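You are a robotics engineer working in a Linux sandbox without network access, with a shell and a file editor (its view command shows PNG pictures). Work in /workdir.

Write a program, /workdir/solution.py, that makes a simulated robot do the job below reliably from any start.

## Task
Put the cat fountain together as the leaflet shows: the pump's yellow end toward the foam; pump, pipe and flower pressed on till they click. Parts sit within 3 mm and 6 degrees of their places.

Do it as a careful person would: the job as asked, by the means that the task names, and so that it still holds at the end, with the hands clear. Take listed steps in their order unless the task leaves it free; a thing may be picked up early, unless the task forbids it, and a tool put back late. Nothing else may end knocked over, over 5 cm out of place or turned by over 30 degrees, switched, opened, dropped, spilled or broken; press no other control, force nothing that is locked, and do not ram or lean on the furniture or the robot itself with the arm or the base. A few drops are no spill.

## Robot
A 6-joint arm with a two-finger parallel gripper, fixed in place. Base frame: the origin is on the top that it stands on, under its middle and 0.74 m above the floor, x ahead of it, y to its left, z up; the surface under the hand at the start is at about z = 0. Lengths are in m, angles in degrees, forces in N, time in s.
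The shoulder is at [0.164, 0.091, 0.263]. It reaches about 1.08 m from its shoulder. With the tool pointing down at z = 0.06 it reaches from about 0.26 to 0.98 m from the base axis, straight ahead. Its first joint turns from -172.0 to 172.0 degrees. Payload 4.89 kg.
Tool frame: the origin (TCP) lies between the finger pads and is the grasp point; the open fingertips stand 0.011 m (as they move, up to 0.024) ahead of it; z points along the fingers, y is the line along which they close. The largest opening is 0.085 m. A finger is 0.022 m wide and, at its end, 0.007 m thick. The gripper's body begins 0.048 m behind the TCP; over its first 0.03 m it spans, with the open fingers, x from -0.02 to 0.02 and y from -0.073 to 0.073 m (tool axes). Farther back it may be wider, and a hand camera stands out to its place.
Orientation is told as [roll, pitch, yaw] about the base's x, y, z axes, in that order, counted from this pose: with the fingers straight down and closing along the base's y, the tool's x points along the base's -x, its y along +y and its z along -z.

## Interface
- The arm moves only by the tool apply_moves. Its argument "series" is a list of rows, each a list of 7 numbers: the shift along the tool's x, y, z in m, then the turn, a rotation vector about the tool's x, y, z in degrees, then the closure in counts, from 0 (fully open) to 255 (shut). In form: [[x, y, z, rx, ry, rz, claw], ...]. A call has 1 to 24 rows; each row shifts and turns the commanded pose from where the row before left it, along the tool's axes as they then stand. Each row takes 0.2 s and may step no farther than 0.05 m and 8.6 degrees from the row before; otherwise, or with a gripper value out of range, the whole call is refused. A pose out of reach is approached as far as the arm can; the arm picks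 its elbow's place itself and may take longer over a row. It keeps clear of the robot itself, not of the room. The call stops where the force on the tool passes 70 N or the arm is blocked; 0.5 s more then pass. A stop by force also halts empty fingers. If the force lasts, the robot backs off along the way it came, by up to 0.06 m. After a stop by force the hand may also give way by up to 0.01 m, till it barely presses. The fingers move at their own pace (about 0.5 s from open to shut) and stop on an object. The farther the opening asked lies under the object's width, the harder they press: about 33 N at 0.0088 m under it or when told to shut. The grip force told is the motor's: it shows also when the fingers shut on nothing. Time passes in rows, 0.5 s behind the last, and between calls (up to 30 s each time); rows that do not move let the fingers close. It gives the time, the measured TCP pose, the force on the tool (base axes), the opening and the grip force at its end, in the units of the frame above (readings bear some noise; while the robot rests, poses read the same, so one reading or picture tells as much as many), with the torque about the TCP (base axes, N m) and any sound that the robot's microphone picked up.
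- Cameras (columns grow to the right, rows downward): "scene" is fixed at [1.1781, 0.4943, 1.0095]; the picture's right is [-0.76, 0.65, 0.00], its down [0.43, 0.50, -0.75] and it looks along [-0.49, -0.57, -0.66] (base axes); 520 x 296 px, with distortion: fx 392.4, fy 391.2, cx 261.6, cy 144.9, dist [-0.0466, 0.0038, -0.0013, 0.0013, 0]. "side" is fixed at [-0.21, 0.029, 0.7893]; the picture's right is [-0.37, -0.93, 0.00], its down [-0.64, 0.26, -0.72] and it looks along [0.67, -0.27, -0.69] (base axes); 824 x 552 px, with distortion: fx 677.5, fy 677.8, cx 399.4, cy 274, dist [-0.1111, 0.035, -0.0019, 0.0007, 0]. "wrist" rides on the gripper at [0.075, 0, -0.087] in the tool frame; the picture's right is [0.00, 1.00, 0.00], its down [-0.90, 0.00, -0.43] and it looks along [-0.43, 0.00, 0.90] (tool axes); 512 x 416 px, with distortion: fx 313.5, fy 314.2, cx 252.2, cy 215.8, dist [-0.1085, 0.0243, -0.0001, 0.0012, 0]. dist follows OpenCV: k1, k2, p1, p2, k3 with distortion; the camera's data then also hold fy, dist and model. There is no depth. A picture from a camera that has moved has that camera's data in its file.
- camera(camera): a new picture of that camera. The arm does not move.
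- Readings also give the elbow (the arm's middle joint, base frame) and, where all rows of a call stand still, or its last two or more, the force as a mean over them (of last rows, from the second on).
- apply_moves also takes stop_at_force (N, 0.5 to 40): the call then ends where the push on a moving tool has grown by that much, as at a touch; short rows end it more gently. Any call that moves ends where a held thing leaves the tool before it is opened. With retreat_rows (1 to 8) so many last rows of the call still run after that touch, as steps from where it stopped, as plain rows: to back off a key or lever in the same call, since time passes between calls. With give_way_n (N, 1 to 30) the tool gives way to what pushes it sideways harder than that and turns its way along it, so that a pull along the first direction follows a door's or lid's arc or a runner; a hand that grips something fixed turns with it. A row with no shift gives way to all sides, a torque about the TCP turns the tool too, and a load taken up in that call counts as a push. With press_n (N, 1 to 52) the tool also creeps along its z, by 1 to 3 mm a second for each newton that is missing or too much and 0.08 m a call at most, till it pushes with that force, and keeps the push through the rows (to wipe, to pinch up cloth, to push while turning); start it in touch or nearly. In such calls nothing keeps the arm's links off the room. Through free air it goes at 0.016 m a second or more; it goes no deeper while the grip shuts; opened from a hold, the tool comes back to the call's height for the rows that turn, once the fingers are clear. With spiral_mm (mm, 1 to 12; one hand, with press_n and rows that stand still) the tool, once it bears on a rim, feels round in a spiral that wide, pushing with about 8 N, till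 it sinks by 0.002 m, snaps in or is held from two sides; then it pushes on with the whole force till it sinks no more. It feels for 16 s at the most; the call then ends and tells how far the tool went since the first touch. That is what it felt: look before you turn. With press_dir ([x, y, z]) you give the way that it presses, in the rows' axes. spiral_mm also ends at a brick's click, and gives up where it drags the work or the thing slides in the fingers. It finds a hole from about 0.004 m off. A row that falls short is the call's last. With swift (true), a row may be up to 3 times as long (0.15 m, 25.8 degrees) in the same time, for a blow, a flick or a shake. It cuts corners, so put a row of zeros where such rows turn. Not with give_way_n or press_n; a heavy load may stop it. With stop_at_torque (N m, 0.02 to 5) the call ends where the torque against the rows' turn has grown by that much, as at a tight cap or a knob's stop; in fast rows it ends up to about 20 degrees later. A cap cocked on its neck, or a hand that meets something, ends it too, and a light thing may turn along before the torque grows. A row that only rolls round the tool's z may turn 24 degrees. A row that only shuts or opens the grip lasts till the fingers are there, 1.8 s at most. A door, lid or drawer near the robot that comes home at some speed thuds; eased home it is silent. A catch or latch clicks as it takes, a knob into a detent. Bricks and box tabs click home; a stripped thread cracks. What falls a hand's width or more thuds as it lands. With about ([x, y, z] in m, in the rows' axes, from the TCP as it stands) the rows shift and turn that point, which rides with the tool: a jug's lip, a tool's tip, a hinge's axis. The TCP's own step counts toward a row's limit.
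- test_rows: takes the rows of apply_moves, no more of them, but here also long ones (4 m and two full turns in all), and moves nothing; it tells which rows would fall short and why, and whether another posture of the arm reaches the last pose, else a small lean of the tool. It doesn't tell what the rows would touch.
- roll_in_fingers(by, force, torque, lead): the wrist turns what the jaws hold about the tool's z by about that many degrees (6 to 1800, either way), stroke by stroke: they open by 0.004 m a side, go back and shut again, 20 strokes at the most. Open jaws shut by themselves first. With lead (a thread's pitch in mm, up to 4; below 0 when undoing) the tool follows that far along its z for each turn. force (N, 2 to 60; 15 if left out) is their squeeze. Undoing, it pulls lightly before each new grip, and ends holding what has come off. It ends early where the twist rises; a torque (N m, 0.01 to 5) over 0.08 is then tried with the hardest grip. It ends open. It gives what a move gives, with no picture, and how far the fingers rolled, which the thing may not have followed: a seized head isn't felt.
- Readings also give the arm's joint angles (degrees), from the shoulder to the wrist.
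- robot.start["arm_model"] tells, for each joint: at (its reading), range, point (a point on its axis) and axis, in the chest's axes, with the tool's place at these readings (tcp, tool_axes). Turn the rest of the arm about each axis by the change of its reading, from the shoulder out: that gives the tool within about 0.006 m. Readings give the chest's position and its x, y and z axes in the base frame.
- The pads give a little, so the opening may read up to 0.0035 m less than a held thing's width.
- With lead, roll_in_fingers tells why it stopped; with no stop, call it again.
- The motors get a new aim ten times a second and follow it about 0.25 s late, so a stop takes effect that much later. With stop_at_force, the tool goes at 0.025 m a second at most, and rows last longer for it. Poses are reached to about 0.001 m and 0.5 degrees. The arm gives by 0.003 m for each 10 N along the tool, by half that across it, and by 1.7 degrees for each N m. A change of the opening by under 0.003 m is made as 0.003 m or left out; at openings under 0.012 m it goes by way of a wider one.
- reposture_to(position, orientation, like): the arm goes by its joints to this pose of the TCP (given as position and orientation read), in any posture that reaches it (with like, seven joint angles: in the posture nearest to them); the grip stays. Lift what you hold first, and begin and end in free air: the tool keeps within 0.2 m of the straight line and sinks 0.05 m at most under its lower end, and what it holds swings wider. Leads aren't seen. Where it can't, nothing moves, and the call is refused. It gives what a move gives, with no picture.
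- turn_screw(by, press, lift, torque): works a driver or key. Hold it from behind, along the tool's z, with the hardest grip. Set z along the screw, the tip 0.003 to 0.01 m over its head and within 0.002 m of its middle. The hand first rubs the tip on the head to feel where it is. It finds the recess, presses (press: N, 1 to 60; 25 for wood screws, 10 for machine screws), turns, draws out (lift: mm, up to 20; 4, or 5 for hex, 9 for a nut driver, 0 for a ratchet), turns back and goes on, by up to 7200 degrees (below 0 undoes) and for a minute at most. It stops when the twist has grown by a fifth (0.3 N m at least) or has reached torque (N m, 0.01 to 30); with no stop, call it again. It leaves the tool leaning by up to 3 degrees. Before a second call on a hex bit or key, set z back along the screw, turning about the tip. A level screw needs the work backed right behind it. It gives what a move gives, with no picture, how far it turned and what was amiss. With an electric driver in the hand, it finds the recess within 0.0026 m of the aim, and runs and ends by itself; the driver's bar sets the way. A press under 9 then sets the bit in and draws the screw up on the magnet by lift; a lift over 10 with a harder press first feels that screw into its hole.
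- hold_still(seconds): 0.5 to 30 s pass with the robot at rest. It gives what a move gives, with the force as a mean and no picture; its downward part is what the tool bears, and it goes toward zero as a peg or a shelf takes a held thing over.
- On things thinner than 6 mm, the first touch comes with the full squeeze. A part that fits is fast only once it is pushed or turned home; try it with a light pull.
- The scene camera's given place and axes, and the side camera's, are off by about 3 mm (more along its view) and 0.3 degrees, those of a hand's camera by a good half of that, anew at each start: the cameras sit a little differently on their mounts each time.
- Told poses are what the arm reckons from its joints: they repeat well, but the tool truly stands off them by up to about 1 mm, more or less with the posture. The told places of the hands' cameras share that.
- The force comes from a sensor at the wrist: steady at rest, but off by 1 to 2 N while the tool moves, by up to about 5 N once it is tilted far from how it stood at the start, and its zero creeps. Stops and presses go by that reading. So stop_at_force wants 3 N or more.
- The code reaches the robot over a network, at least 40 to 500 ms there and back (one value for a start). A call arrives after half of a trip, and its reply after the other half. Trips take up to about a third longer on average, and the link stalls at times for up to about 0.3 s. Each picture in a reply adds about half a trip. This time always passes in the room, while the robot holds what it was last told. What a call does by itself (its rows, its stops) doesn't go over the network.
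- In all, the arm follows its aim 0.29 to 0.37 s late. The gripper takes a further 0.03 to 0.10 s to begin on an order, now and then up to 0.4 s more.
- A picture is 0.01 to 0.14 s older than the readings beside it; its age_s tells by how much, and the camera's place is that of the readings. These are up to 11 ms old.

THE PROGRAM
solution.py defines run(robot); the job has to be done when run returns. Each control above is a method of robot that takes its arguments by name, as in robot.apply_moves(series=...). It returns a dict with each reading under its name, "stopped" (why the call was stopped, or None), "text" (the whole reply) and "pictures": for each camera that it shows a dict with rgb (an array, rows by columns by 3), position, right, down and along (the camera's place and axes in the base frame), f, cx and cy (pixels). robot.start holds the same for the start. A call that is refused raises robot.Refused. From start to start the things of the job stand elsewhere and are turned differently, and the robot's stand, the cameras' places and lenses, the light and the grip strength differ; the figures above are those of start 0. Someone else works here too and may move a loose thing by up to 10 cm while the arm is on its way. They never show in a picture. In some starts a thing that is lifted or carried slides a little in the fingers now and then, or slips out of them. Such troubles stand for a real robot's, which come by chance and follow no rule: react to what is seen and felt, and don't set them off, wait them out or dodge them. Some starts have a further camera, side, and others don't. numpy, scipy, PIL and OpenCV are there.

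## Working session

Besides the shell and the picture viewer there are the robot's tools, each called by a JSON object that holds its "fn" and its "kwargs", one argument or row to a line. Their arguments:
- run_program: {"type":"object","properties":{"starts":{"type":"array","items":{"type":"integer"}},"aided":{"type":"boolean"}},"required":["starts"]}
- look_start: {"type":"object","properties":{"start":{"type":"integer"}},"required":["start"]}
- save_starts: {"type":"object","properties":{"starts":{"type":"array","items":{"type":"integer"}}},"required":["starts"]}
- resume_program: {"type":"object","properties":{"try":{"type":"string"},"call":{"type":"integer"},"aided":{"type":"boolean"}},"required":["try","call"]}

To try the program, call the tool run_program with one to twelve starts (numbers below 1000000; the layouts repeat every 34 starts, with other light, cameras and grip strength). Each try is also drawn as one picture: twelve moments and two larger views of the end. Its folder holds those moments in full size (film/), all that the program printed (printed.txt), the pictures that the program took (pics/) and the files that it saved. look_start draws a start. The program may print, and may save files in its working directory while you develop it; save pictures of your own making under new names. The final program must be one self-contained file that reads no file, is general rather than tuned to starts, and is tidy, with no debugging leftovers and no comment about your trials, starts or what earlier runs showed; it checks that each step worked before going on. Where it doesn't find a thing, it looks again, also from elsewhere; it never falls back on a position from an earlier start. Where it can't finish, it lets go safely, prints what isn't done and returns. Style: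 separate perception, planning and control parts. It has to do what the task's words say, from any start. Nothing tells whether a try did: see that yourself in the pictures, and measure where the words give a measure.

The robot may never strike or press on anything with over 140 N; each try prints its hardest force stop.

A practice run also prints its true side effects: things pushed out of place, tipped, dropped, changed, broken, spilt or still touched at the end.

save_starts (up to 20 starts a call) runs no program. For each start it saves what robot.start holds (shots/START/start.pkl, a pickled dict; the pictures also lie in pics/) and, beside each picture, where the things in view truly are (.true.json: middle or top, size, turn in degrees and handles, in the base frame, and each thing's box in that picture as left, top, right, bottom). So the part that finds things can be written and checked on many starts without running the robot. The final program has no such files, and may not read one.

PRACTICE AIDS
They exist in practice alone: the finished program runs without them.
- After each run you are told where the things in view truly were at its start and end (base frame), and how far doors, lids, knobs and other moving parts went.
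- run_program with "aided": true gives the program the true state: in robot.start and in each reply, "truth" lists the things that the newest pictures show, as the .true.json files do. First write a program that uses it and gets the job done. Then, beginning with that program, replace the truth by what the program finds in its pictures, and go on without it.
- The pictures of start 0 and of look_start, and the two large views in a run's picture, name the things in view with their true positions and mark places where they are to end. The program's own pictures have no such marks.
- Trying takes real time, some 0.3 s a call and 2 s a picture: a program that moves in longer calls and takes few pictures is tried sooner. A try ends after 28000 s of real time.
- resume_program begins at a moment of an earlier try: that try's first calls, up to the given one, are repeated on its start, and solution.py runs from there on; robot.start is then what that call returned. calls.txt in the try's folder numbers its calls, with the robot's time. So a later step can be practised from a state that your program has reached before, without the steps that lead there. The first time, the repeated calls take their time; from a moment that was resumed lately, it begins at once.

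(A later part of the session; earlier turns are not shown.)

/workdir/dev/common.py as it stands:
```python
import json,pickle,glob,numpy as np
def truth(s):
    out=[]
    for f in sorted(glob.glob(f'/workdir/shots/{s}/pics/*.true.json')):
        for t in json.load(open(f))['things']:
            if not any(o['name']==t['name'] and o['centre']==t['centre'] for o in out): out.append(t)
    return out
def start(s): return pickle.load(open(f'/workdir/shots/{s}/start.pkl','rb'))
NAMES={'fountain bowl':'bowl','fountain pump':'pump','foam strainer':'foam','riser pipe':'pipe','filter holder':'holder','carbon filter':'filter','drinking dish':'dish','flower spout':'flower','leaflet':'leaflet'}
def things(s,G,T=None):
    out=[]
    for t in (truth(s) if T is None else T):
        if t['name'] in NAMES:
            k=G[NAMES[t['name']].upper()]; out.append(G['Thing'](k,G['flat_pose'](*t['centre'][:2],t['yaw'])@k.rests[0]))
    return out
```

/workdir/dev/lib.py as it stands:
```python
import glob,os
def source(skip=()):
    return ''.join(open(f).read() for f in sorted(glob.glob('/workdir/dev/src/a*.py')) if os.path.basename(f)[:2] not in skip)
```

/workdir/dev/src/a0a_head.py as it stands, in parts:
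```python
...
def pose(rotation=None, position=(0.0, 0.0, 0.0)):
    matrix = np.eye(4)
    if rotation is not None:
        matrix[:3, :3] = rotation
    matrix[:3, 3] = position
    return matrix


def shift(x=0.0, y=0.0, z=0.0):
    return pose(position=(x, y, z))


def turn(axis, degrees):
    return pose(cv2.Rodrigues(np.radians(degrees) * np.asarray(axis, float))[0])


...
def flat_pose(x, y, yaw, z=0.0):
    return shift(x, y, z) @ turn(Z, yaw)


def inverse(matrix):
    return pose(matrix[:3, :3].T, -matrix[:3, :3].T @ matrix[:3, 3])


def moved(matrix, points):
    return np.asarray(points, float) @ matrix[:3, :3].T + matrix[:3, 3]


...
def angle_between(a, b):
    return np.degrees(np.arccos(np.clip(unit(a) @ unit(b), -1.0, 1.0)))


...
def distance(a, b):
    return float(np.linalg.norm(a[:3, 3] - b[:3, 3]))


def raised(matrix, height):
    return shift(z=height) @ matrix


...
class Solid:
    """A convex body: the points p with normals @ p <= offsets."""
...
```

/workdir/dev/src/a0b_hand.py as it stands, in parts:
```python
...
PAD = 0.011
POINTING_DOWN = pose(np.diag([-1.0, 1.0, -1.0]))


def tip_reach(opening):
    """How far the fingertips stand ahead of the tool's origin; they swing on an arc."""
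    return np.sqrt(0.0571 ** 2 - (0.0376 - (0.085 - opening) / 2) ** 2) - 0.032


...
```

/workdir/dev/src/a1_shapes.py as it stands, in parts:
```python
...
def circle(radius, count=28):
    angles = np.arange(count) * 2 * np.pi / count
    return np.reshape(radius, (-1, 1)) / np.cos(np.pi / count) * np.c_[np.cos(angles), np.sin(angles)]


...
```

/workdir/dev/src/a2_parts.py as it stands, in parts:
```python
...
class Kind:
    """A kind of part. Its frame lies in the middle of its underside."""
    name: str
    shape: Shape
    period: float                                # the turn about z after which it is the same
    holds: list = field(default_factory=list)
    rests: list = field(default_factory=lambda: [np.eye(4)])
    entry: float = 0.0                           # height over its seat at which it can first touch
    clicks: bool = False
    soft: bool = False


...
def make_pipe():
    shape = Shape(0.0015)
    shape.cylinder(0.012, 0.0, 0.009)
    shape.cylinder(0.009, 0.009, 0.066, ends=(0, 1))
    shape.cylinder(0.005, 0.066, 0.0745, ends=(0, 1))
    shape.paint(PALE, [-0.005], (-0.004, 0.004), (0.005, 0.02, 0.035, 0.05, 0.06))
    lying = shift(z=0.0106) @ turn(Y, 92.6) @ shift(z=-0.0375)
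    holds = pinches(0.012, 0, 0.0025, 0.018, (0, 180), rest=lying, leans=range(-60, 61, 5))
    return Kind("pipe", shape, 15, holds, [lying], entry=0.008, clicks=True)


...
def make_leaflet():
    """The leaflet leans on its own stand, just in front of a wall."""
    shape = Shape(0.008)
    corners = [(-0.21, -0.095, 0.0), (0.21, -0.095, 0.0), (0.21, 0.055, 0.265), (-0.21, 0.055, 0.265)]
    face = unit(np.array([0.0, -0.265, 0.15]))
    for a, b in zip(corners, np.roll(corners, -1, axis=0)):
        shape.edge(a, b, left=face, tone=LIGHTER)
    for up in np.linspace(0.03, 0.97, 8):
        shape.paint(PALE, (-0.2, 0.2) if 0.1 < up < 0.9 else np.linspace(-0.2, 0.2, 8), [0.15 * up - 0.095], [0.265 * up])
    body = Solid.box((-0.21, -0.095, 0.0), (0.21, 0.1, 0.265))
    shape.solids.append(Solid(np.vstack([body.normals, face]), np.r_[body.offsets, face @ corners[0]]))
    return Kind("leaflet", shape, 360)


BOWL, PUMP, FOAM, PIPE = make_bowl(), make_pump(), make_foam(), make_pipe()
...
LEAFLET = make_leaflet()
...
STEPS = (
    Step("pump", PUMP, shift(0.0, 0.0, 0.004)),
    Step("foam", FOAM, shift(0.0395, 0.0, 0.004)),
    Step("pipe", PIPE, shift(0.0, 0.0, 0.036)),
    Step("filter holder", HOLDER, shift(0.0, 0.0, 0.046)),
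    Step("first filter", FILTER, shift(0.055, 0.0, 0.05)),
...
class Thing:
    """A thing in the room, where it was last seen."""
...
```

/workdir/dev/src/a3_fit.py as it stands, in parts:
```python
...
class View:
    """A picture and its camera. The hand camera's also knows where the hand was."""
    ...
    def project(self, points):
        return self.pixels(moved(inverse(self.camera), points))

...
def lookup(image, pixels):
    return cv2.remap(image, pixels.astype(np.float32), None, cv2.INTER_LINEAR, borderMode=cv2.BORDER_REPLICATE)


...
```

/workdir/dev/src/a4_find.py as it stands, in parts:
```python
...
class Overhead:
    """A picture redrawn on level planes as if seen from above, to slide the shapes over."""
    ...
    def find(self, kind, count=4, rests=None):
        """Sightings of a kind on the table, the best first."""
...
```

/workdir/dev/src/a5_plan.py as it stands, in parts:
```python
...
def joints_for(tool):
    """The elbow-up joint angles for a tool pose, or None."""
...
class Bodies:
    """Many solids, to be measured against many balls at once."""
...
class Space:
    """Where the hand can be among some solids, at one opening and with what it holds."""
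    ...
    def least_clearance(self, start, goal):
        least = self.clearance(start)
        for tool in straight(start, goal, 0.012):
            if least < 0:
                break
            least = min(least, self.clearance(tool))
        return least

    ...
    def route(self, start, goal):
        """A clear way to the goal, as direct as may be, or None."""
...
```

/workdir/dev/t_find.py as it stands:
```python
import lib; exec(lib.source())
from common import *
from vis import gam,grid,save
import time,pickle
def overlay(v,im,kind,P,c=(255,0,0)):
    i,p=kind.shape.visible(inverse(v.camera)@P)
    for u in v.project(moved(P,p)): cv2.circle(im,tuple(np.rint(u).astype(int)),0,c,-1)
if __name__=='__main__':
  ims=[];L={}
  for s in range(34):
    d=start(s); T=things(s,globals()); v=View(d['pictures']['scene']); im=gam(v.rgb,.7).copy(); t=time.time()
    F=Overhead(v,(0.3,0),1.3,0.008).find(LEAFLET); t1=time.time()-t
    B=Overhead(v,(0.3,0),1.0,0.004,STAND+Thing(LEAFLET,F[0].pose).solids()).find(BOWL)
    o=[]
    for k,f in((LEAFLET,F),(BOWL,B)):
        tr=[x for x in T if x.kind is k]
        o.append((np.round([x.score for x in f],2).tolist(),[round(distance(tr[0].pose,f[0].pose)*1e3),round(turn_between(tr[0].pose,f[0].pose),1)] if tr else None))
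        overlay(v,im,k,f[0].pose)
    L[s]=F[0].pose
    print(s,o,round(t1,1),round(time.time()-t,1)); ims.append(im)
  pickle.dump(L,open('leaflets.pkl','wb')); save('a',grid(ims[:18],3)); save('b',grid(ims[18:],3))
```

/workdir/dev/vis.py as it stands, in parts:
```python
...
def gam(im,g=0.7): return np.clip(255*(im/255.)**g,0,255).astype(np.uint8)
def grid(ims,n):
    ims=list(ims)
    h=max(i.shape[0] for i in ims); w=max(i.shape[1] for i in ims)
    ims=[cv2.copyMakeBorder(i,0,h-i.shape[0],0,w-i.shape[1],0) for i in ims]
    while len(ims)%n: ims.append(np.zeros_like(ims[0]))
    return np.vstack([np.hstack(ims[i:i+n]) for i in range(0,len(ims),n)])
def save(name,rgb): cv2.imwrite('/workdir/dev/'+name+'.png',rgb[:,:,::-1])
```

View /workdir/dev/a.png

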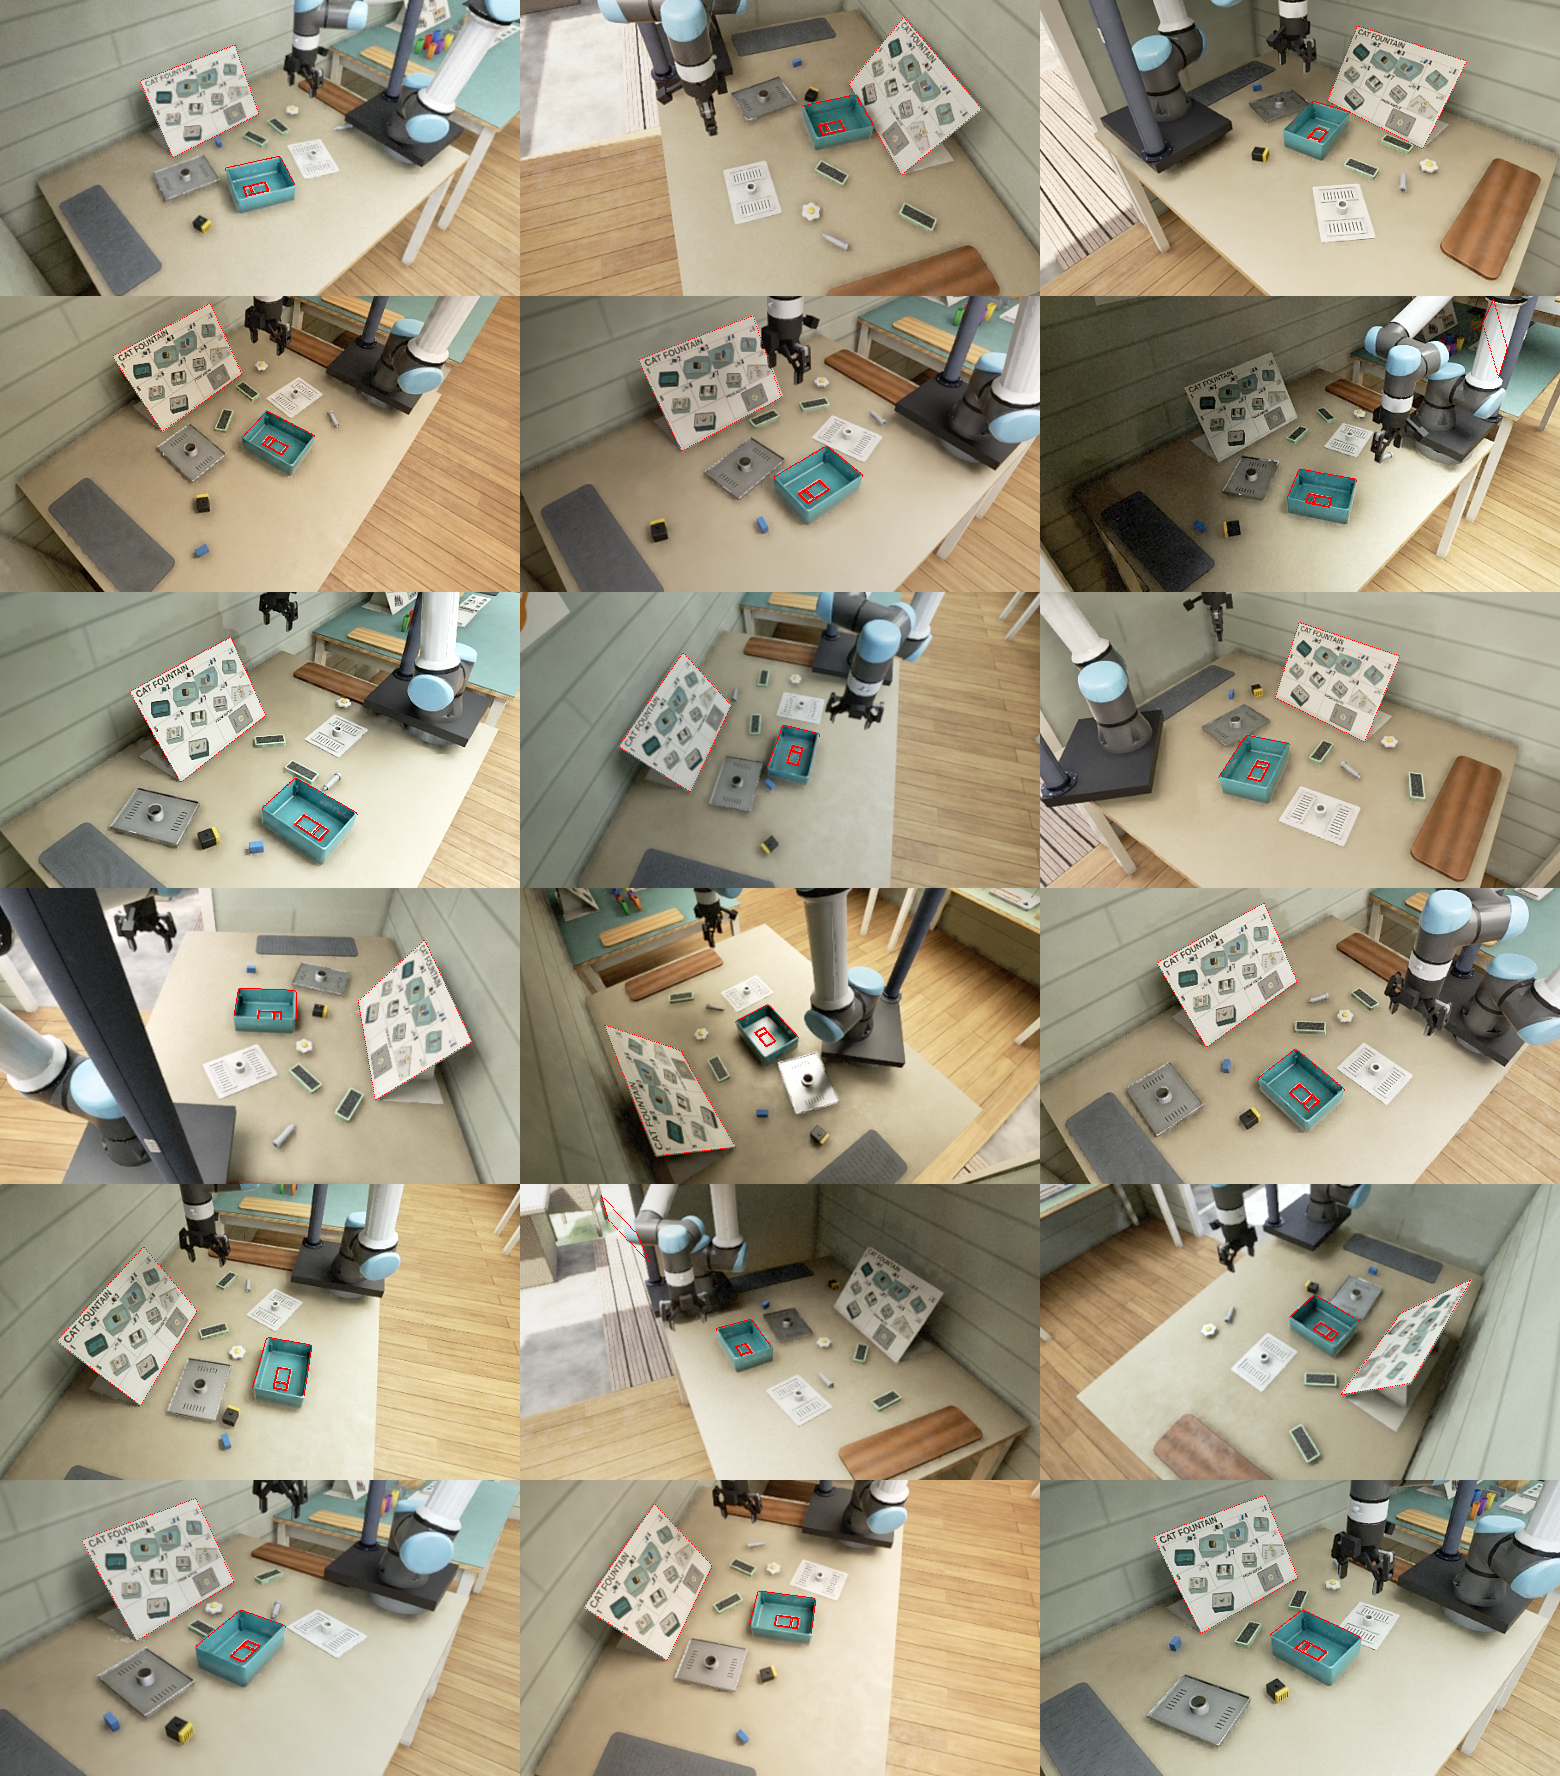

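View /workdir/dev/b.png

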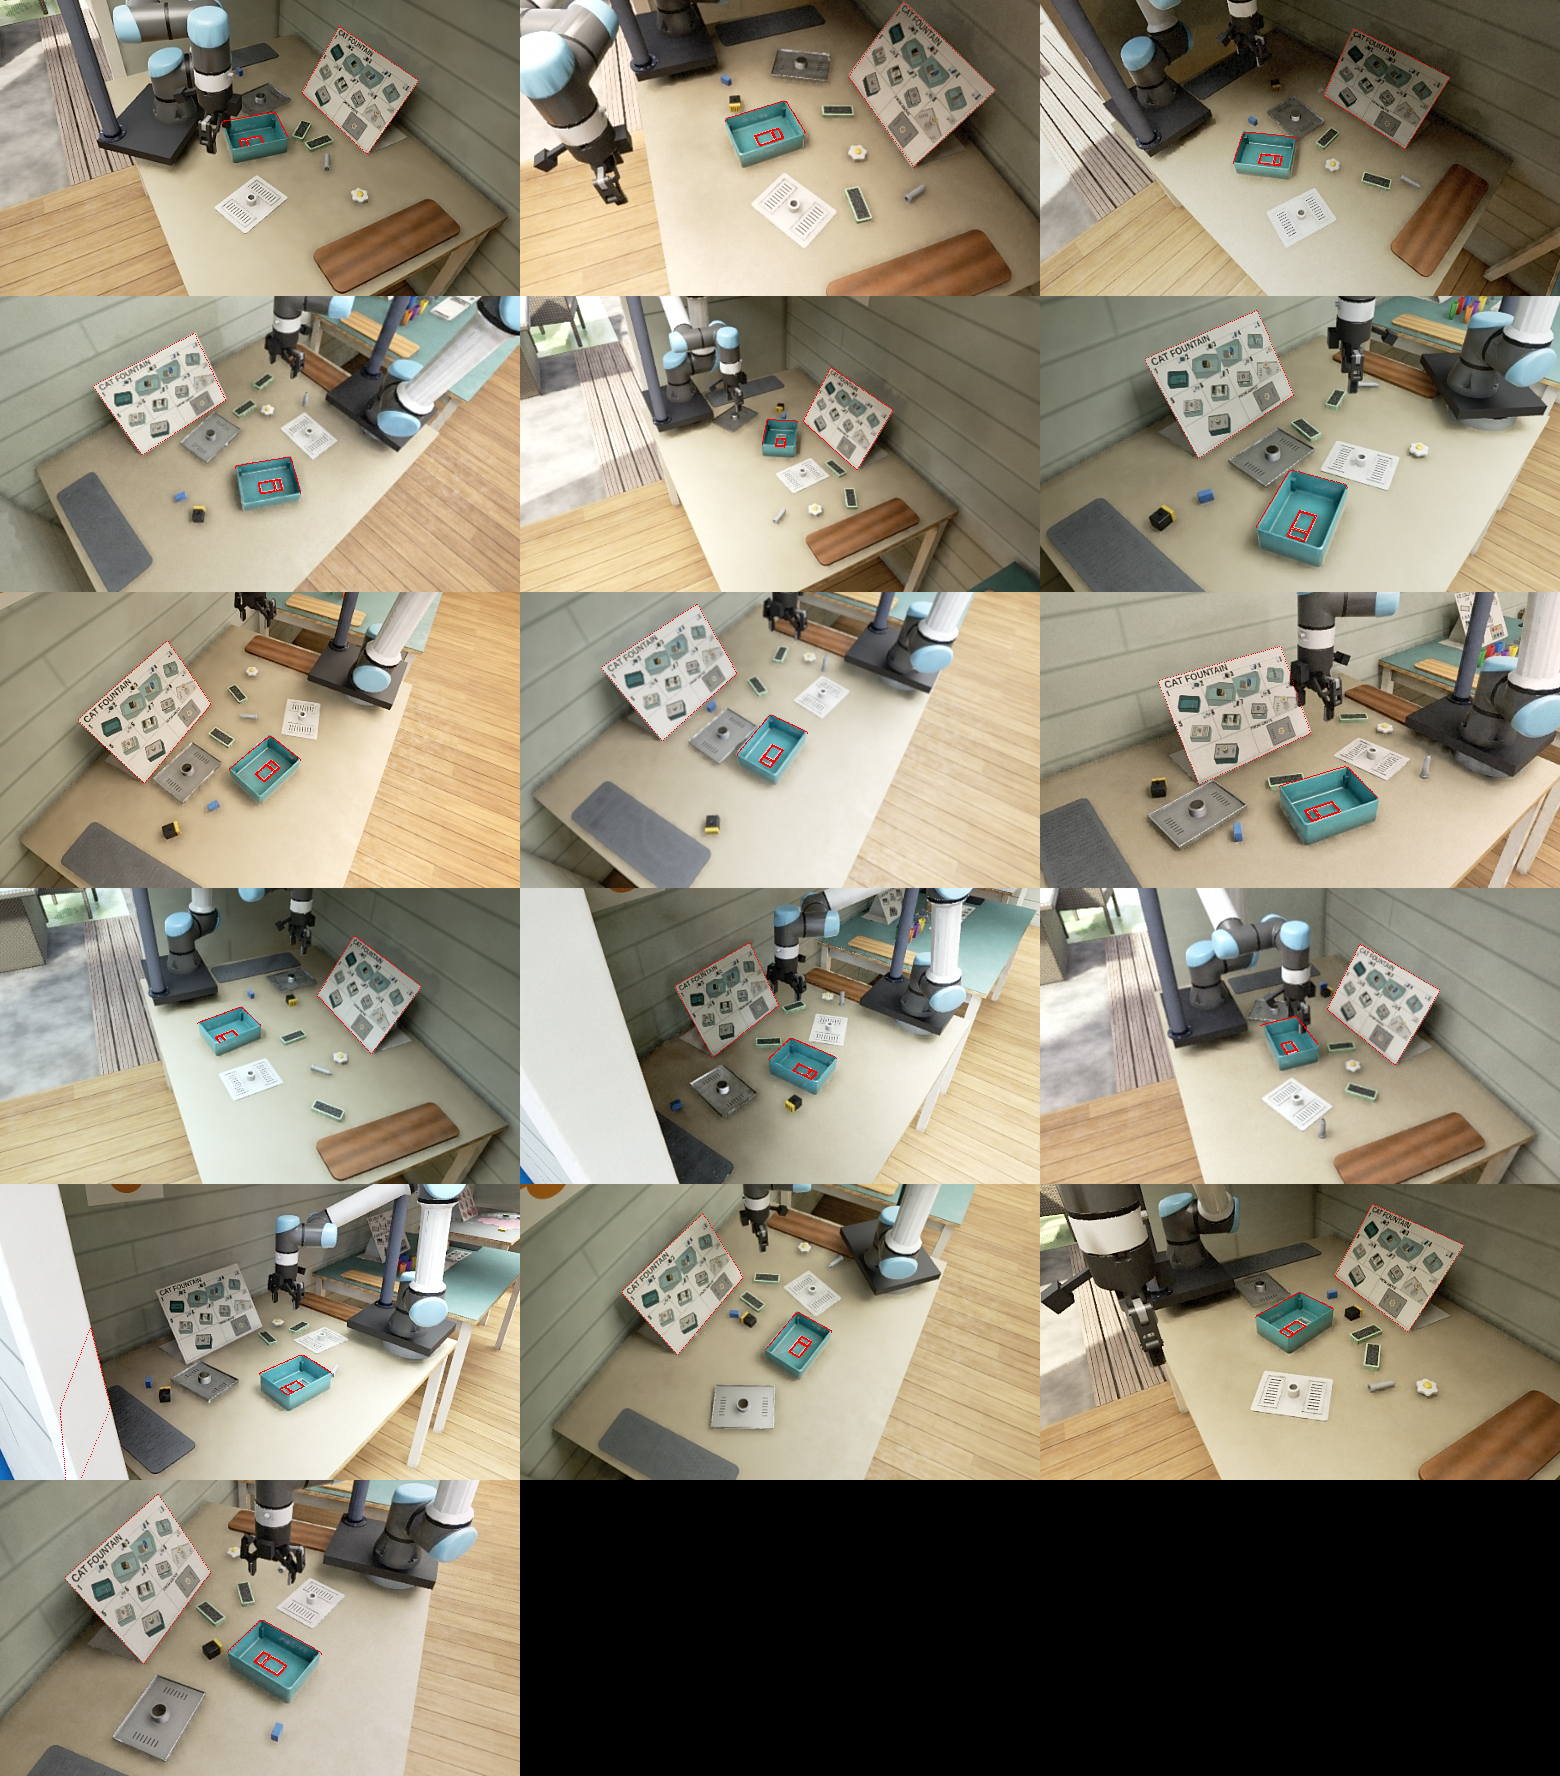

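```bash
cd /workdir/dev; python3 - <<'E'
p='src/a2_parts.py'; s=open(p).read()
a=s.index("    for up in np.linspace(0.03"); b=s.index("    body = Solid.box((-0.21")
s=s[:a]+s[b:]
open(p,'w').write(s)
E
cat > t_leaf.py <<'E'
from t_find import *
ims=[];L={}
for s in range(34):
    d=start(s); T=things(s,globals()); v=View(d['pictures']['scene']); t=time.time()
    B=Overhead(v,(0.3,0),1.0,0.004,STAND).find(BOWL); b=B[0].pose[:3,3]
    F=Overhead(v,b,0.9,0.008).find(LEAFLET,10)
    F=[f for f in F if abs((inverse(f.pose)@B[0].pose)[0,3])<0.5 and -0.7<(inverse(f.pose)@B[0].pose)[1,3]<-0.12 and inverse(f.pose)[1,3]<-0.25]
    tr=[x for x in T if x.kind is LEAFLET]
    print(s,round(distance([x for x in T if x.kind is BOWL][0].pose,B[0].pose)*1e3),np.round([f.score for f in F],2),round(distance(tr[0].pose,F[0].pose)*1e3) if tr else '',round(time.time()-t,1),end=' | ')
    L[s]=F[0].pose
    if s in (2,27,13,5,30,14,22,0,9):
        g=np.stack(np.meshgrid(np.arange(-1,1,.004),np.arange(.3,-.9,-.004),[0]),-1)[:,:,0]
        im=gam(lookup(v.rgb,v.project(moved(L[s],g))),.6).copy()
        for x in np.arange(-1,1,.1):
            for y in np.arange(-.9,.3,.1): cv2.circle(im,(int(round((x+1)/.004)),int(round((.3-y)/.004))),1 if abs(x)+abs(y)>.01 else 3,(255,0,0),-1)
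        ims.append(im)
pickle.dump(L,open('leaflets.pkl','wb')); save('a',grid(ims,3))
E
python3 t_leaf.py
```

```text
0 4 [0.8  0.28]  2.1 | 1 12 [0.7  0.17 0.  ]  2.0 | 2 7 [0.81 0.31] 3 2.4 | 3 2 [0.75 0.22] 13 2.4 | 4 2 [0.72 0.46] 10 1.9 | 5 12 [0.73]  2.6 | 6 10 [0.86 0.33] 6 2.0 | 7 7 [0.83]  2.7 | 8 2 [0.81 0.33 0.26] 9 2.0 | 9 6 [0.82]  2.0 | 10 6 [0.77]  2.5 | 11 8 [0.85 0.36 0.31 0.24 0.23]  2.1 | 12 4 [0.77] 1 2.4 | 13 15 [0.64]  2.5 | 14 4 [0.4  0.23 0.  ]  2.7 | 15 4 [0.81] 6 1.9 | 16 6 [0.82 0.26 0.23 0.14] 2 2.4 | 17 5 [0.84 0.39 0.38 0.32]  1.9 | 18 12 [0.77]  2.4 | 19 7 [0.59 0.14 0.13 0.  ]  1.8 | 20 4 [0.67 0.22]  2.3 | 21 6 [0.67 0.4  0.11]  1.9 | 22 4 [0.8 0. ]  2.5 | 23 2 [0.84 0.41 0.25 0.25]  1.9 | 24 5 [0.82]  2.1 | 25 3 [0.81 0.51 0.29 0.12] 9 2.1 | 26 7 [0.71 0.44 0.29 0.29] 10 1.6 | 27 7 [0.77 0.21 0.  ] 3 3.2 | 28 6 [0.76 0.33] 5 2.2 | 29 12 [0.78 0.  ]  2.8 | 30 4 [0.76] 7 2.2 | 31 3 [0.8  0.17] 7 2.6 | 32 8 [0.74 0.38 0.21]  2.4 | 33 0 [0.77 0.  ] 5 1.9 | 
```

View /workdir/dev/a.png

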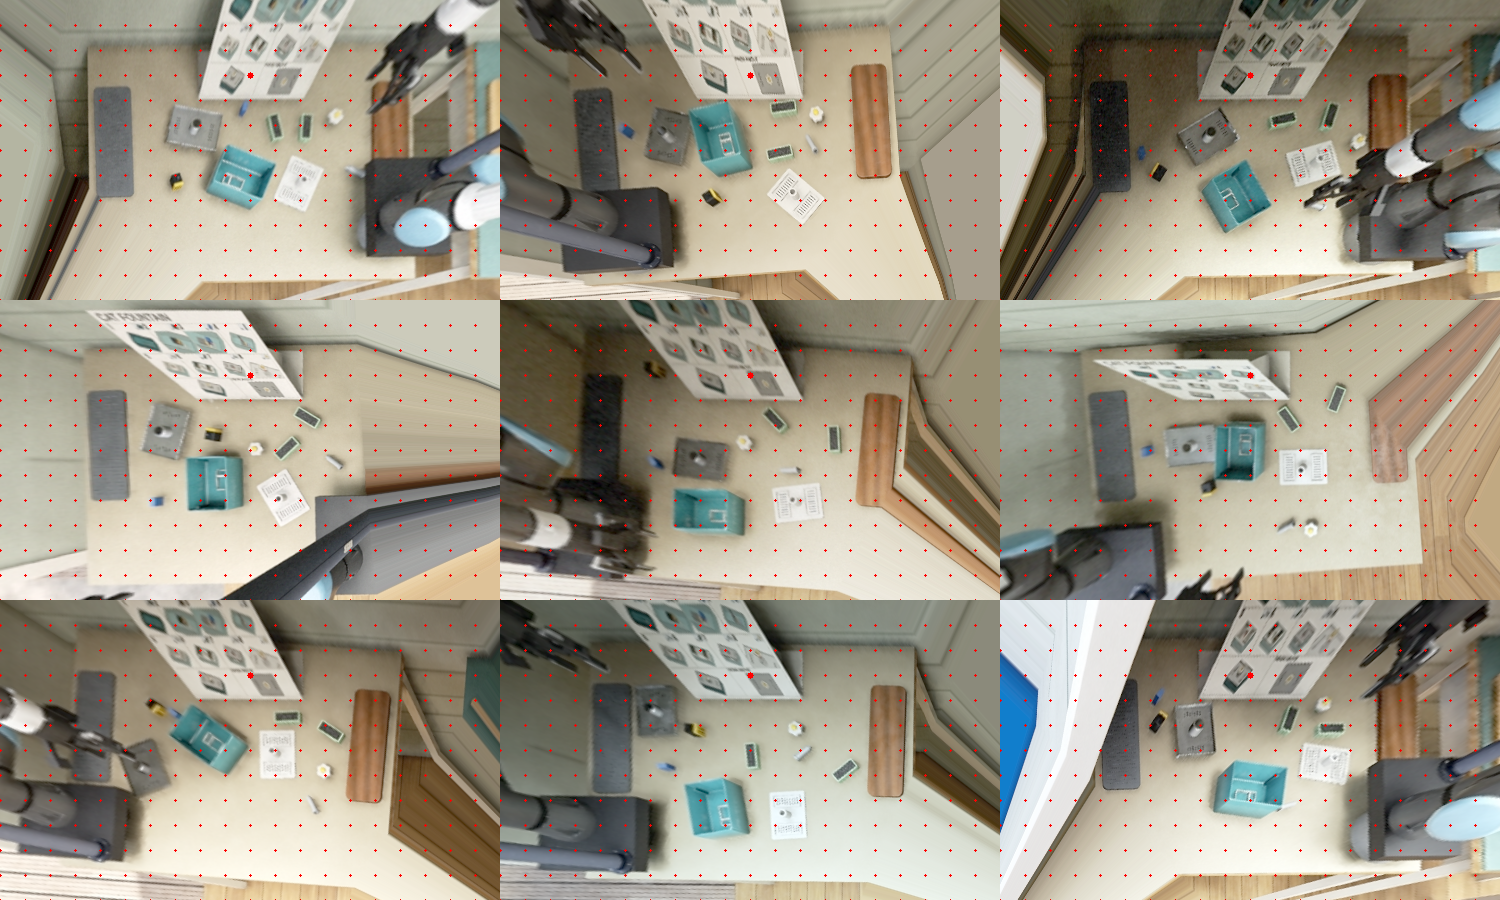

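```bash
cd /workdir/dev; cat > src/a6_tasks.py <<'E'
# ======================================================================================
# Planning: holds, stopovers and viewpoints
# ======================================================================================

BACK_OFF, LIFT = 0.04, 0.03
Grip = namedtuple("Grip", "cost opening")
Transfer = namedtuple("Transfer", "cost hold target opening release")


def tilt(tool):
    return angle_between(tool[:3, 2], -Z)


def variants(kind, seat):
    """All poses in which a kind fills this seat."""
    return [seat @ turn(Z, yaw) for yaw in np.arange(0, 360, kind.period)]


def outline_points(kind):
    """Points all over a part, to keep it clear of the room while it is carried."""
    points = kind.shape.samples[:, :3]
    return points[np.unique(np.rint(points / 0.012), axis=0, return_index=True)[1]]


def hover_height(kind, target):
    """How far over its target a part is measured before it goes in."""
    return max(kind.entry + 0.025, 0.095 - target[2, 3]) if target[2, 3] > 0.002 and tilt(target) > 170 else LIFT


class Site:
    """A part at one pose among other solids: how the hand can take it there, or leave it."""

    def __init__(self, kind, where, solids, rise=LIFT, spares=(0.018, 0.012, 0.007)):
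        self.where, self.rise, self.spares = where, rise, spares
        self.solids, self.own = solids, Thing(kind, where).solids()
        self.spaces, self.grips = {}, {}

    def _fits(self, hold, opening):
        if opening not in self.spaces:
            self.spaces[opening] = Space(self.solids + self.own, opening), Space(self.solids, opening)
        beside, holding = self.spaces[opening]
        tool = self.where @ hold.tool
        shut = tool @ shift(z=tip_reach(hold.width) - tip_reach(opening))
        return (beside.least_clearance(shut, tool @ shift(z=-BACK_OFF)) > 0.001
                and holding.least_clearance(tool, raised(tool, self.rise)) > 0.001)

    def grip(self, hold):
        """The widest opening that fits for this hold and what it costs, or None."""
        if id(hold) not in self.grips:
            tool, grip = self.where @ hold.tool, None
            if tilt(tool) < 66 and self._fits(hold, hold.width + self.spares[-1]):
                spare = next(spare for spare in self.spares if self._fits(hold, hold.width + spare))
                cost = (tilt(tool) / 45) ** 2 + 40 * (self.spares[0] - spare) + 0.2 * (joints_for(tool)[5] / 170) ** 4
                grip = Grip(cost, hold.width + spare)
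            self.grips[id(hold)] = grip
        return self.grips[id(hold)]


def best_transfer(holds, source, targets, limit=np.inf):
    """The cheapest way to take a part from one site to one of some others, or None."""
    def least_cost(hold, site):
        return hold.cost + (tilt(source.where @ hold.tool) / 45) ** 2 + 1.5 * (tilt(site.where @ hold.tool) / 45) ** 2

    best = None
    for least, hold, site in sorted(((least_cost(hold, site), hold, site) for hold in holds for site in targets),
                                    key=lambda option: option[0]):
        if least >= (best.cost if best else limit):
            break
        take = source.grip(hold)
        leave = take and site.grip(hold)
        if leave:
            swing = abs(joints_for(source.where @ hold.tool)[5] - joints_for(site.where @ hold.tool)[5])
            cost = hold.cost + take.cost + 1.5 * leave.cost + swing / 900
            if cost < (best.cost if best else limit):
                best = Transfer(cost, hold, site.where, take.opening, leave.opening)
    return best


def stopovers(kind, source, solids, spots):
    """Sites on the bare table where a part can be put down to be taken again."""
    room = Bodies(solids + STAND)
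    points = outline_points(kind)
    places = []
    for spot, yaw in itertools.product(spots, range(0, 360, 30)):
        where = flat_pose(*spot, yaw) @ kind.rests[0]
        gap = room.gap(np.c_[moved(where, points), np.zeros(len(points))])
        if gap > 0.02:
            awkward = abs(np.linalg.norm(spot - SHOULDER[:2]) - 0.55)
            places.append((distance(source, where) + 2 * awkward - 3 * min(gap, 0.08), len(places), where))
    return [Site(kind, where, solids, spares=(0.012, 0.007)) for *_, where in sorted(places)]


def plan_transfer(thing, seat, solids, spots, banned=()):
    """How to bring a part to its seat; where no one hold does it well, to a stopover first."""
    kind = thing.kind
    holds = [hold for hold in kind.holds if not any(hold is other for other in banned)]
    source = Site(kind, thing.pose, solids)
    seats = [Site(kind, where, solids, hover_height(kind, where), (0.01, 0.006)) for where in variants(kind, seat)]
    direct = best_transfer(holds, source, seats)
    if direct and direct.cost < kind.fair_cost:
        return direct, True
    takers = [hold for hold in holds if source.grip(hold)]
    givers = [hold for hold in holds if any(site.grip(hold) for site in seats)]
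    for limit in (kind.fair_cost, direct.cost - 0.5 if direct else np.inf):
        for site in stopovers(kind, thing.pose, solids, spots)[:150] if takers and givers else ():
            first = best_transfer(givers, site, seats, limit) and best_transfer(takers, source, [site])
            if first:
                return first, False
    return direct, True


def viewpoints(point, span, leans=(0, 25, -20, 45)):
    """Tool poses whose camera looks at a point from this far, with how little each is liked."""
    for yaw, lean in itertools.product(range(0, 360, 30), leans):
        rotation = turn(Z, yaw) @ turn(Y, lean) @ POINTING_DOWN
        yield abs(lean - 10) / 60, shift(*point) @ rotation @ inverse(CAMERA_MOUNT @ shift(z=span))


E
python3 - <<'E'
p='src/a2_parts.py'; s=open(p).read()
s=s.replace('''    clicks: bool = False
''','''    fair_cost: float = 1.3                       # a dearer hold is worth a stopover
    clicks: bool = False
''')
s=s.replace("[lying], entry=0.008,","[lying], entry=0.008, fair_cost=3.6,")
open(p,'w').write(s)
p='src/a0b_hand.py'; s=open(p).read()
s=s.replace('''POINTING_DOWN = pose(np.diag([-1.0, 1.0, -1.0]))
''','''POINTING_DOWN = pose(np.diag([-1.0, 1.0, -1.0]))
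CAMERA_MOUNT = shift(0.075, 0.0, -0.0878) @ turn(Y, -25.5) @ turn(Z, 90)
''')
open(p,'w').write(s)
E
cat > t_plan.py <<'E'
import lib,sys; exec(lib.source())
from common import *
import time,pickle
L=pickle.load(open('leaflets.pkl','rb'))
for s in (map(int,sys.argv[1:]) if len(sys.argv)>1 else range(34)):
    T=[t for t in things(s,globals()) if t.kind is not LEAFLET]; bowl=[t for t in T if t.kind is BOWL][0]
    fixed=[x.at(L[s],0.012) for x in LEAFLET.shape.solids]+[Solid.box((-3,.08,0),(3,1,3)).at(L[s]),Solid.box((-3,-3,0),(-.72,1,3)).at(L[s])]
    hull=spatial.Delaunay([t.pose[:2,3] for t in T]); g=np.array(list(itertools.product(np.arange(-.2,1.1,.05),np.arange(-1,1,.05)))); spots=g[hull.find_simplex(g)>=0]
    loose=[t for t in T if t is not bowl]; placed=[bowl]; out=[]; t0=time.time()
    for st in STEPS:
        th=[t for t in loose if t.kind is st.kind][0]; loose.remove(th)
        solids=fixed+[x.at(t.pose,0.004) for t in loose for x in t.kind.shape.solids]+[x for t in placed for x in t.solids()]
        o=st.kind.name+':'
        for _ in range(3):
            tr,final=plan_transfer(th,bowl.pose@st.seat,solids,spots)
            if tr is None: o+='NONE'; break
            a,b=th.pose@tr.hold.tool,tr.target@tr.hold.tool
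            load=moved(inverse(tr.hold.tool),outline_points(th.kind))
            r=Space(solids,tr.hold.width,load).route(raised(a,LIFT),raised(b,hover_height(th.kind,tr.target)))
            d=start(s); T0=pose(Rotation.from_euler('xyz',d['orientation'],degrees=True).as_matrix(),d['position'])@POINTING_DOWN
            r0=Space(solids+th.solids(),tr.opening).route(T0,a@shift(z=-BACK_OFF))
            if tr.cost>0.45 or not final or r is None or r0 is None: o+=f"{tr.cost:.1f}({tilt(a):.0f}/{tilt(b):.0f} w{tr.hold.width*1e3:.0f}+{(tr.opening-tr.hold.width)*1e3:.0f})"+('' if r else 'NOROUTE')+('' if r0 else 'NOROUTE0')
            if final: break
            o+='>>'; th.pose=tr.target
        if o[-1]!=':': out.append(o)
        placed.append(Thing(st.kind,bowl.pose@st.seat))
    print(s,' '.join(out),round(time.time()-t0),flush=True)
E
timeout 550 python3 t_plan.py
```

```text
0 pipe:NONE 8
1 pipe:2.7(55/38 w18+18)NOROUTE0 holder:0.1(0/0 w32+18)NOROUTE0 7
2 pipe:2.6(50/43 w18+18) 6
3 pipe:2.6(55/38 w18+18) 7
4 pump:0.6(10/10 w48+18) pipe:2.5(55/38 w18+18) 7
5 pipe:2.5(55/38 w18+18) 7
6 pipe:0.0(0/0 w18+18)>>2.5(55/38 w18+18) 9
7 pipe:2.6(55/38 w18+18)NOROUTENOROUTE0 7
8 pipe:2.6(50/43 w18+18) flower:0.0(0/0 w48+18)NOROUTE0 7
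9 pipe:2.5(55/38 w18+18) 6
10 pipe:3.0(45/48 w18+18) 6
11 pipe:2.5(55/38 w18+18) dish:0.5(20/20 w44+18) 5
12 pipe:0.1(0/0 w18+18)>>2.6(50/43 w18+18) 8
13 pipe:2.7(45/48 w18+18) 7
14 pipe:0.1(0/0 w18+18)NOROUTENOROUTE0>>2.7(45/48 w18+18)NOROUTE filter:0.6(20/20 w42+18) flower:0.0(0/0 w48+18)NOROUTE0 11
15 pipe:3.4(30/63 w18+18) 7
16 pipe:0.1(0/0 w18+18)>>3.0(40/53 w18+18) 8
17 pipe:3.1(35/58 w18+18) 8
18 pipe:2.8(55/38 w18+18) 7
19 pump:0.1(0/0 w36+18)NOROUTE0 foam:NONE pipe:NONE 6
20 pipe:1.6(30/30 w18+18)>>2.6(55/38 w18+18) 9
21 pipe:2.6(40/40 w18+7)>>2.6(55/38 w18+18) 10
22 pipe:2.7(55/38 w18+18) filter:1.7(35/35 w42+18)>> 9
23 pump:0.8(20/20 w36+18) pipe:0.1(0/0 w18+18)>>2.7(55/38 w18+18) 9
24 pipe:2.7(45/48 w18+18) 7
25 pipe:0.4(15/15 w18+18)>>2.6(50/43 w18+18) 7
26 pump:0.5(5/5 w48+18) pipe:1.3(30/30 w18+18)>>3.1(35/58 w18+18) 7
27 pipe:0.1(0/0 w18+18)>>3.1(40/53 w18+18) holder:0.0(0/0 w32+18)NOROUTE filter:0.1(0/0 w42+18)NOROUTE 7
28 foam:1.1(25/25 w18+18)>> pipe:0.3(10/10 w18+18)>>2.7(45/48 w18+18) 10
29 pump:0.0(0/0 w36+18)NOROUTE pipe:0.1(0/0 w18+18)>>2.7(55/38 w18+18) dish:0.5(20/20 w44+18) 10
30 pump:0.5(10/10 w48+18) foam:0.5(20/20 w36+18) pipe:0.2(0/0 w18+18)>>2.5(55/38 w18+18) 8
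31 pipe:2.5(55/38 w18+18) 7
32 pipe:3.5(30/63 w18+18) 7
33 pipe:0.1(0/0 w18+18)>>3.4(30/63 w18+18) 8
```

```bash
cd /workdir/dev; cat > t_stand.py <<'E'
import lib; exec(lib.source())
from common import *
from vis import gam,grid,save
ims=[]
for s,cam in ((26,'scene'),(0,'side'),(4,'scene'),(2,'scene'),(33,'scene'),(31,'side')):
    d=start(s)
    if cam not in d['pictures']: cam='scene'
    v=View(d['pictures'][cam]); f=3 if cam=='scene' else 1.5; im=cv2.resize(gam(v.rgb,0.5),None,fx=f,fy=f,interpolation=cv2.INTER_CUBIC)
    P=[]
    for z in (.07,.1):
        B=np.array([(-.14,-.21,z),(.14,-.21,z),(.14,.12,z),(-.14,.12,z)]); P+=[np.linspace(a,b,12) for a,b in zip(B,np.roll(B,1,0))]
    for u in v.project(np.vstack(P)): cv2.circle(im,tuple((u*f).astype(int)),2,(255,0,0),-1)
    for u in v.project(np.c_[circle(0.15,40),np.zeros(40)]): cv2.circle(im,tuple((u*f).astype(int)),2,(0,0,255),-1)
    c=(v.project(np.array([[0.05,-.05,.05]]))[0]*f).astype(int); x=np.clip(c[0]-260,0,im.shape[1]-520); y=np.clip(c[1]-200,0,im.shape[0]-400)
    ims.append(im[y:y+400,x:x+520])
save('a',grid(ims,3))
E
python3 t_stand.py; grep -A10 -E "^--- (19|7|14|27|29) " layouts.txt
```

```text
--- 7 [0.5808, -0.0463, 0.3245] [0.0, 0.0, 0.0] [-20.0, 4.4, 0.0, 103.5, 107.8, 90.0, -20.0] [] 9
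     carbon filter [0.45, -0.39, 0.008] [0.042, 0.1, 0.016] -76.0 0 r=0.60
     carbon filter [0.186, -0.433, 0.008] [0.042, 0.1, 0.016] 99.0 0 r=0.47
     drinking dish [0.717, -0.377, 0.017] [0.2, 0.15, 0.034] 4.0 0 r=0.81
     filter holder [0.31, -0.226, 0.015] [0.188, 0.138, 0.03] 91.0 0 r=0.38
     flower spout [0.16, -0.286, 0.014] [0.054, 0.054, 0.028] -166.0 0 r=0.33
     foam strainer [0.696, -0.258, 0.014] [0.018, 0.036, 0.028] -31.0 0 r=0.74
     fountain bowl [0.563, -0.2, 0.035] [0.2, 0.15, 0.07] -180.0 0 r=0.60
     fountain pump [0.9, -0.2, 0.02] [0.048, 0.036, 0.04] -35.0 0 r=0.92
     riser pipe [0.313, -0.531, 0.011] [0.024, 0.024, 0.075] -167.0 93 r=0.62
--- 8 [0.3797, 0.2233, 0.311] [0.0, -0.1, 0.0] [14.8, -14.5, 0.0, 122.6, 108.1, 90.0, 14.9] [] 11
--
--- 14 [0.1159, -0.5863, 0.2576] [0.0, -0.1, 0.0] [-97.7, 16.5, 0.0, 99.3, 115.8, 89.9, -97.7] [] 9
     carbon filter [0.544, -0.878, 0.008] [0.042, 0.1, 0.016] -115.0 0 r=1.03
     carbon filter [0.478, -0.684, 0.008] [0.042, 0.1, 0.016] 121.0 0 r=0.83
     drinking dish [0.403, -0.294, 0.017] [0.2, 0.15, 0.034] -88.0 0 r=0.50
     filter holder [0.283, -0.723, 0.015] [0.188, 0.138, 0.03] -93.0 0 r=0.78
     flower spout [0.041, -0.74, 0.014] [0.054, 0.054, 0.028] -159.0 0 r=0.74
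     foam strainer [0.395, -0.121, 0.014] [0.018, 0.036, 0.028] -89.0 0 r=0.41
     fountain bowl [0.379, -0.505, 0.035] [0.2, 0.15, 0.07] -6.0 0 r=0.63
     fountain pump [0.235, -0.353, 0.02] [0.048, 0.036, 0.04] -173.0 0 r=0.42
     riser pipe [0.051, -0.639, 0.011] [0.024, 0.024, 0.075] 115.0 93 r=0.64
--- 15 [0.3466, -0.2646, 0.3313] [0.0, 0.0, -0.1] [-62.8, -15.4, 0.0, 120.1, 104.7, 90.0, -62.7] [] 10
--
--- 19 [-0.1377, -0.7632, 0.3071] [0.1, 0.0, 0.1] [-114.3, 42.3, 0.0, 51.8, 94.0, 90.0, -114.4] [] 9
     carbon filter [0.467, -0.509, 0.008] [0.042, 0.1, 0.016] 69.0 0 r=0.69
     carbon filter [0.374, -0.834, 0.008] [0.042, 0.1, 0.016] 174.0 0 r=0.91
     drinking dish [0.44, -0.258, 0.017] [0.2, 0.15, 0.034] -29.0 0 r=0.51
     filter holder [0.21, -0.784, 0.015] [0.188, 0.138, 0.03] -61.0 0 r=0.81
     flower spout [0.449, -0.683, 0.014] [0.054, 0.054, 0.028] 14.0 0 r=0.82
     foam strainer [0.163, -0.248, 0.014] [0.018, 0.036, 0.028] 36.0 0 r=0.30
     fountain bowl [0.21, -0.536, 0.035] [0.2, 0.15, 0.07] 3.0 0 r=0.58
     fountain pump [0.163, -0.369, 0.02] [0.048, 0.036, 0.04] -105.0 0 r=0.40
     riser pipe [0.541, -0.857, 0.011] [0.024, 0.024, 0.075] 15.0 93 r=1.01
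--- 20 [0.2645, -0.3634, 0.3556] [0.0, 0.0, 0.0] [-79.4, -12.0, 0.0, 113.9, 101.9, 90.0, -79.4] [] 9
--
--- 27 [0.4379, -0.3684, 0.3008] [-0.1, 0.0, 0.0] [-59.0, 6.1, 0.0, 105.2, 111.4, 90.0, -59.0] [] 10
     carbon filter [0.352, -0.538, 0.008] [0.042, 0.1, 0.016] 96.0 0 r=0.64
     carbon filter [0.3, -0.907, 0.008] [0.042, 0.1, 0.016] 40.0 0 r=0.96
     drinking dish [0.525, -0.157, 0.017] [0.2, 0.15, 0.034] -176.0 0 r=0.55
     filter holder [0.123, -0.677, 0.015] [0.188, 0.138, 0.03] -176.0 0 r=0.69
     flower spout [0.461, -0.711, 0.014] [0.054, 0.054, 0.028] 93.0 0 r=0.85
     foam strainer [0.303, -0.205, 0.014] [0.018, 0.036, 0.028] -174.0 0 r=0.37
     fountain bowl [0.129, -0.437, 0.035] [0.2, 0.15, 0.07] -169.0 0 r=0.46
     fountain pump [0.448, -0.318, 0.02] [0.048, 0.036, 0.04] -92.0 0 r=0.55
     leaflet [0.682, -0.515, 0.133] [0.42, 0.193, 0.265] -89.0 0 r=0.85
     riser pipe [0.369, -0.74, 0.011] [0.024, 0.024, 0.075] -46.0 93 r=0.83
--
--- 29 [0.2312, -0.4877, 0.2662] [0.1, 0.0, -0.1] [-85.7, 6.7, 0.0, 110.1, 116.7, 90.0, -85.6] [] 9
     carbon filter [0.457, -0.381, 0.008] [0.042, 0.1, 0.016] -105.0 0 r=0.59
     carbon filter [0.408, -0.611, 0.008] [0.042, 0.1, 0.016] 43.0 0 r=0.73
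     drinking dish [0.312, -0.058, 0.017] [0.2, 0.15, 0.034] 147.0 0 r=0.32
     filter holder [0.198, -0.563, 0.015] [0.188, 0.138, 0.03] -68.0 0 r=0.60
     flower spout [0.444, -0.492, 0.014] [0.054, 0.054, 0.028] 98.0 0 r=0.66
     foam strainer [0.591, 0.042, 0.014] [0.018, 0.036, 0.028] 89.0 0 r=0.59
     fountain bowl [0.282, -0.31, 0.035] [0.2, 0.15, 0.07] -93.0 0 r=0.42
     fountain pump [0.577, -0.018, 0.02] [0.048, 0.036, 0.04] 9.0 0 r=0.58
     riser pipe [0.216, -0.711, 0.038] [0.024, 0.024, 0.075] -66.0 0 r=0.74
--- 30 [0.4575, -0.2941, 0.2563] [0.0, 0.0, 0.0] [-52.2, 4.4, 0.0, 114.4, 118.8, 90.0, -52.2] [] 10
```

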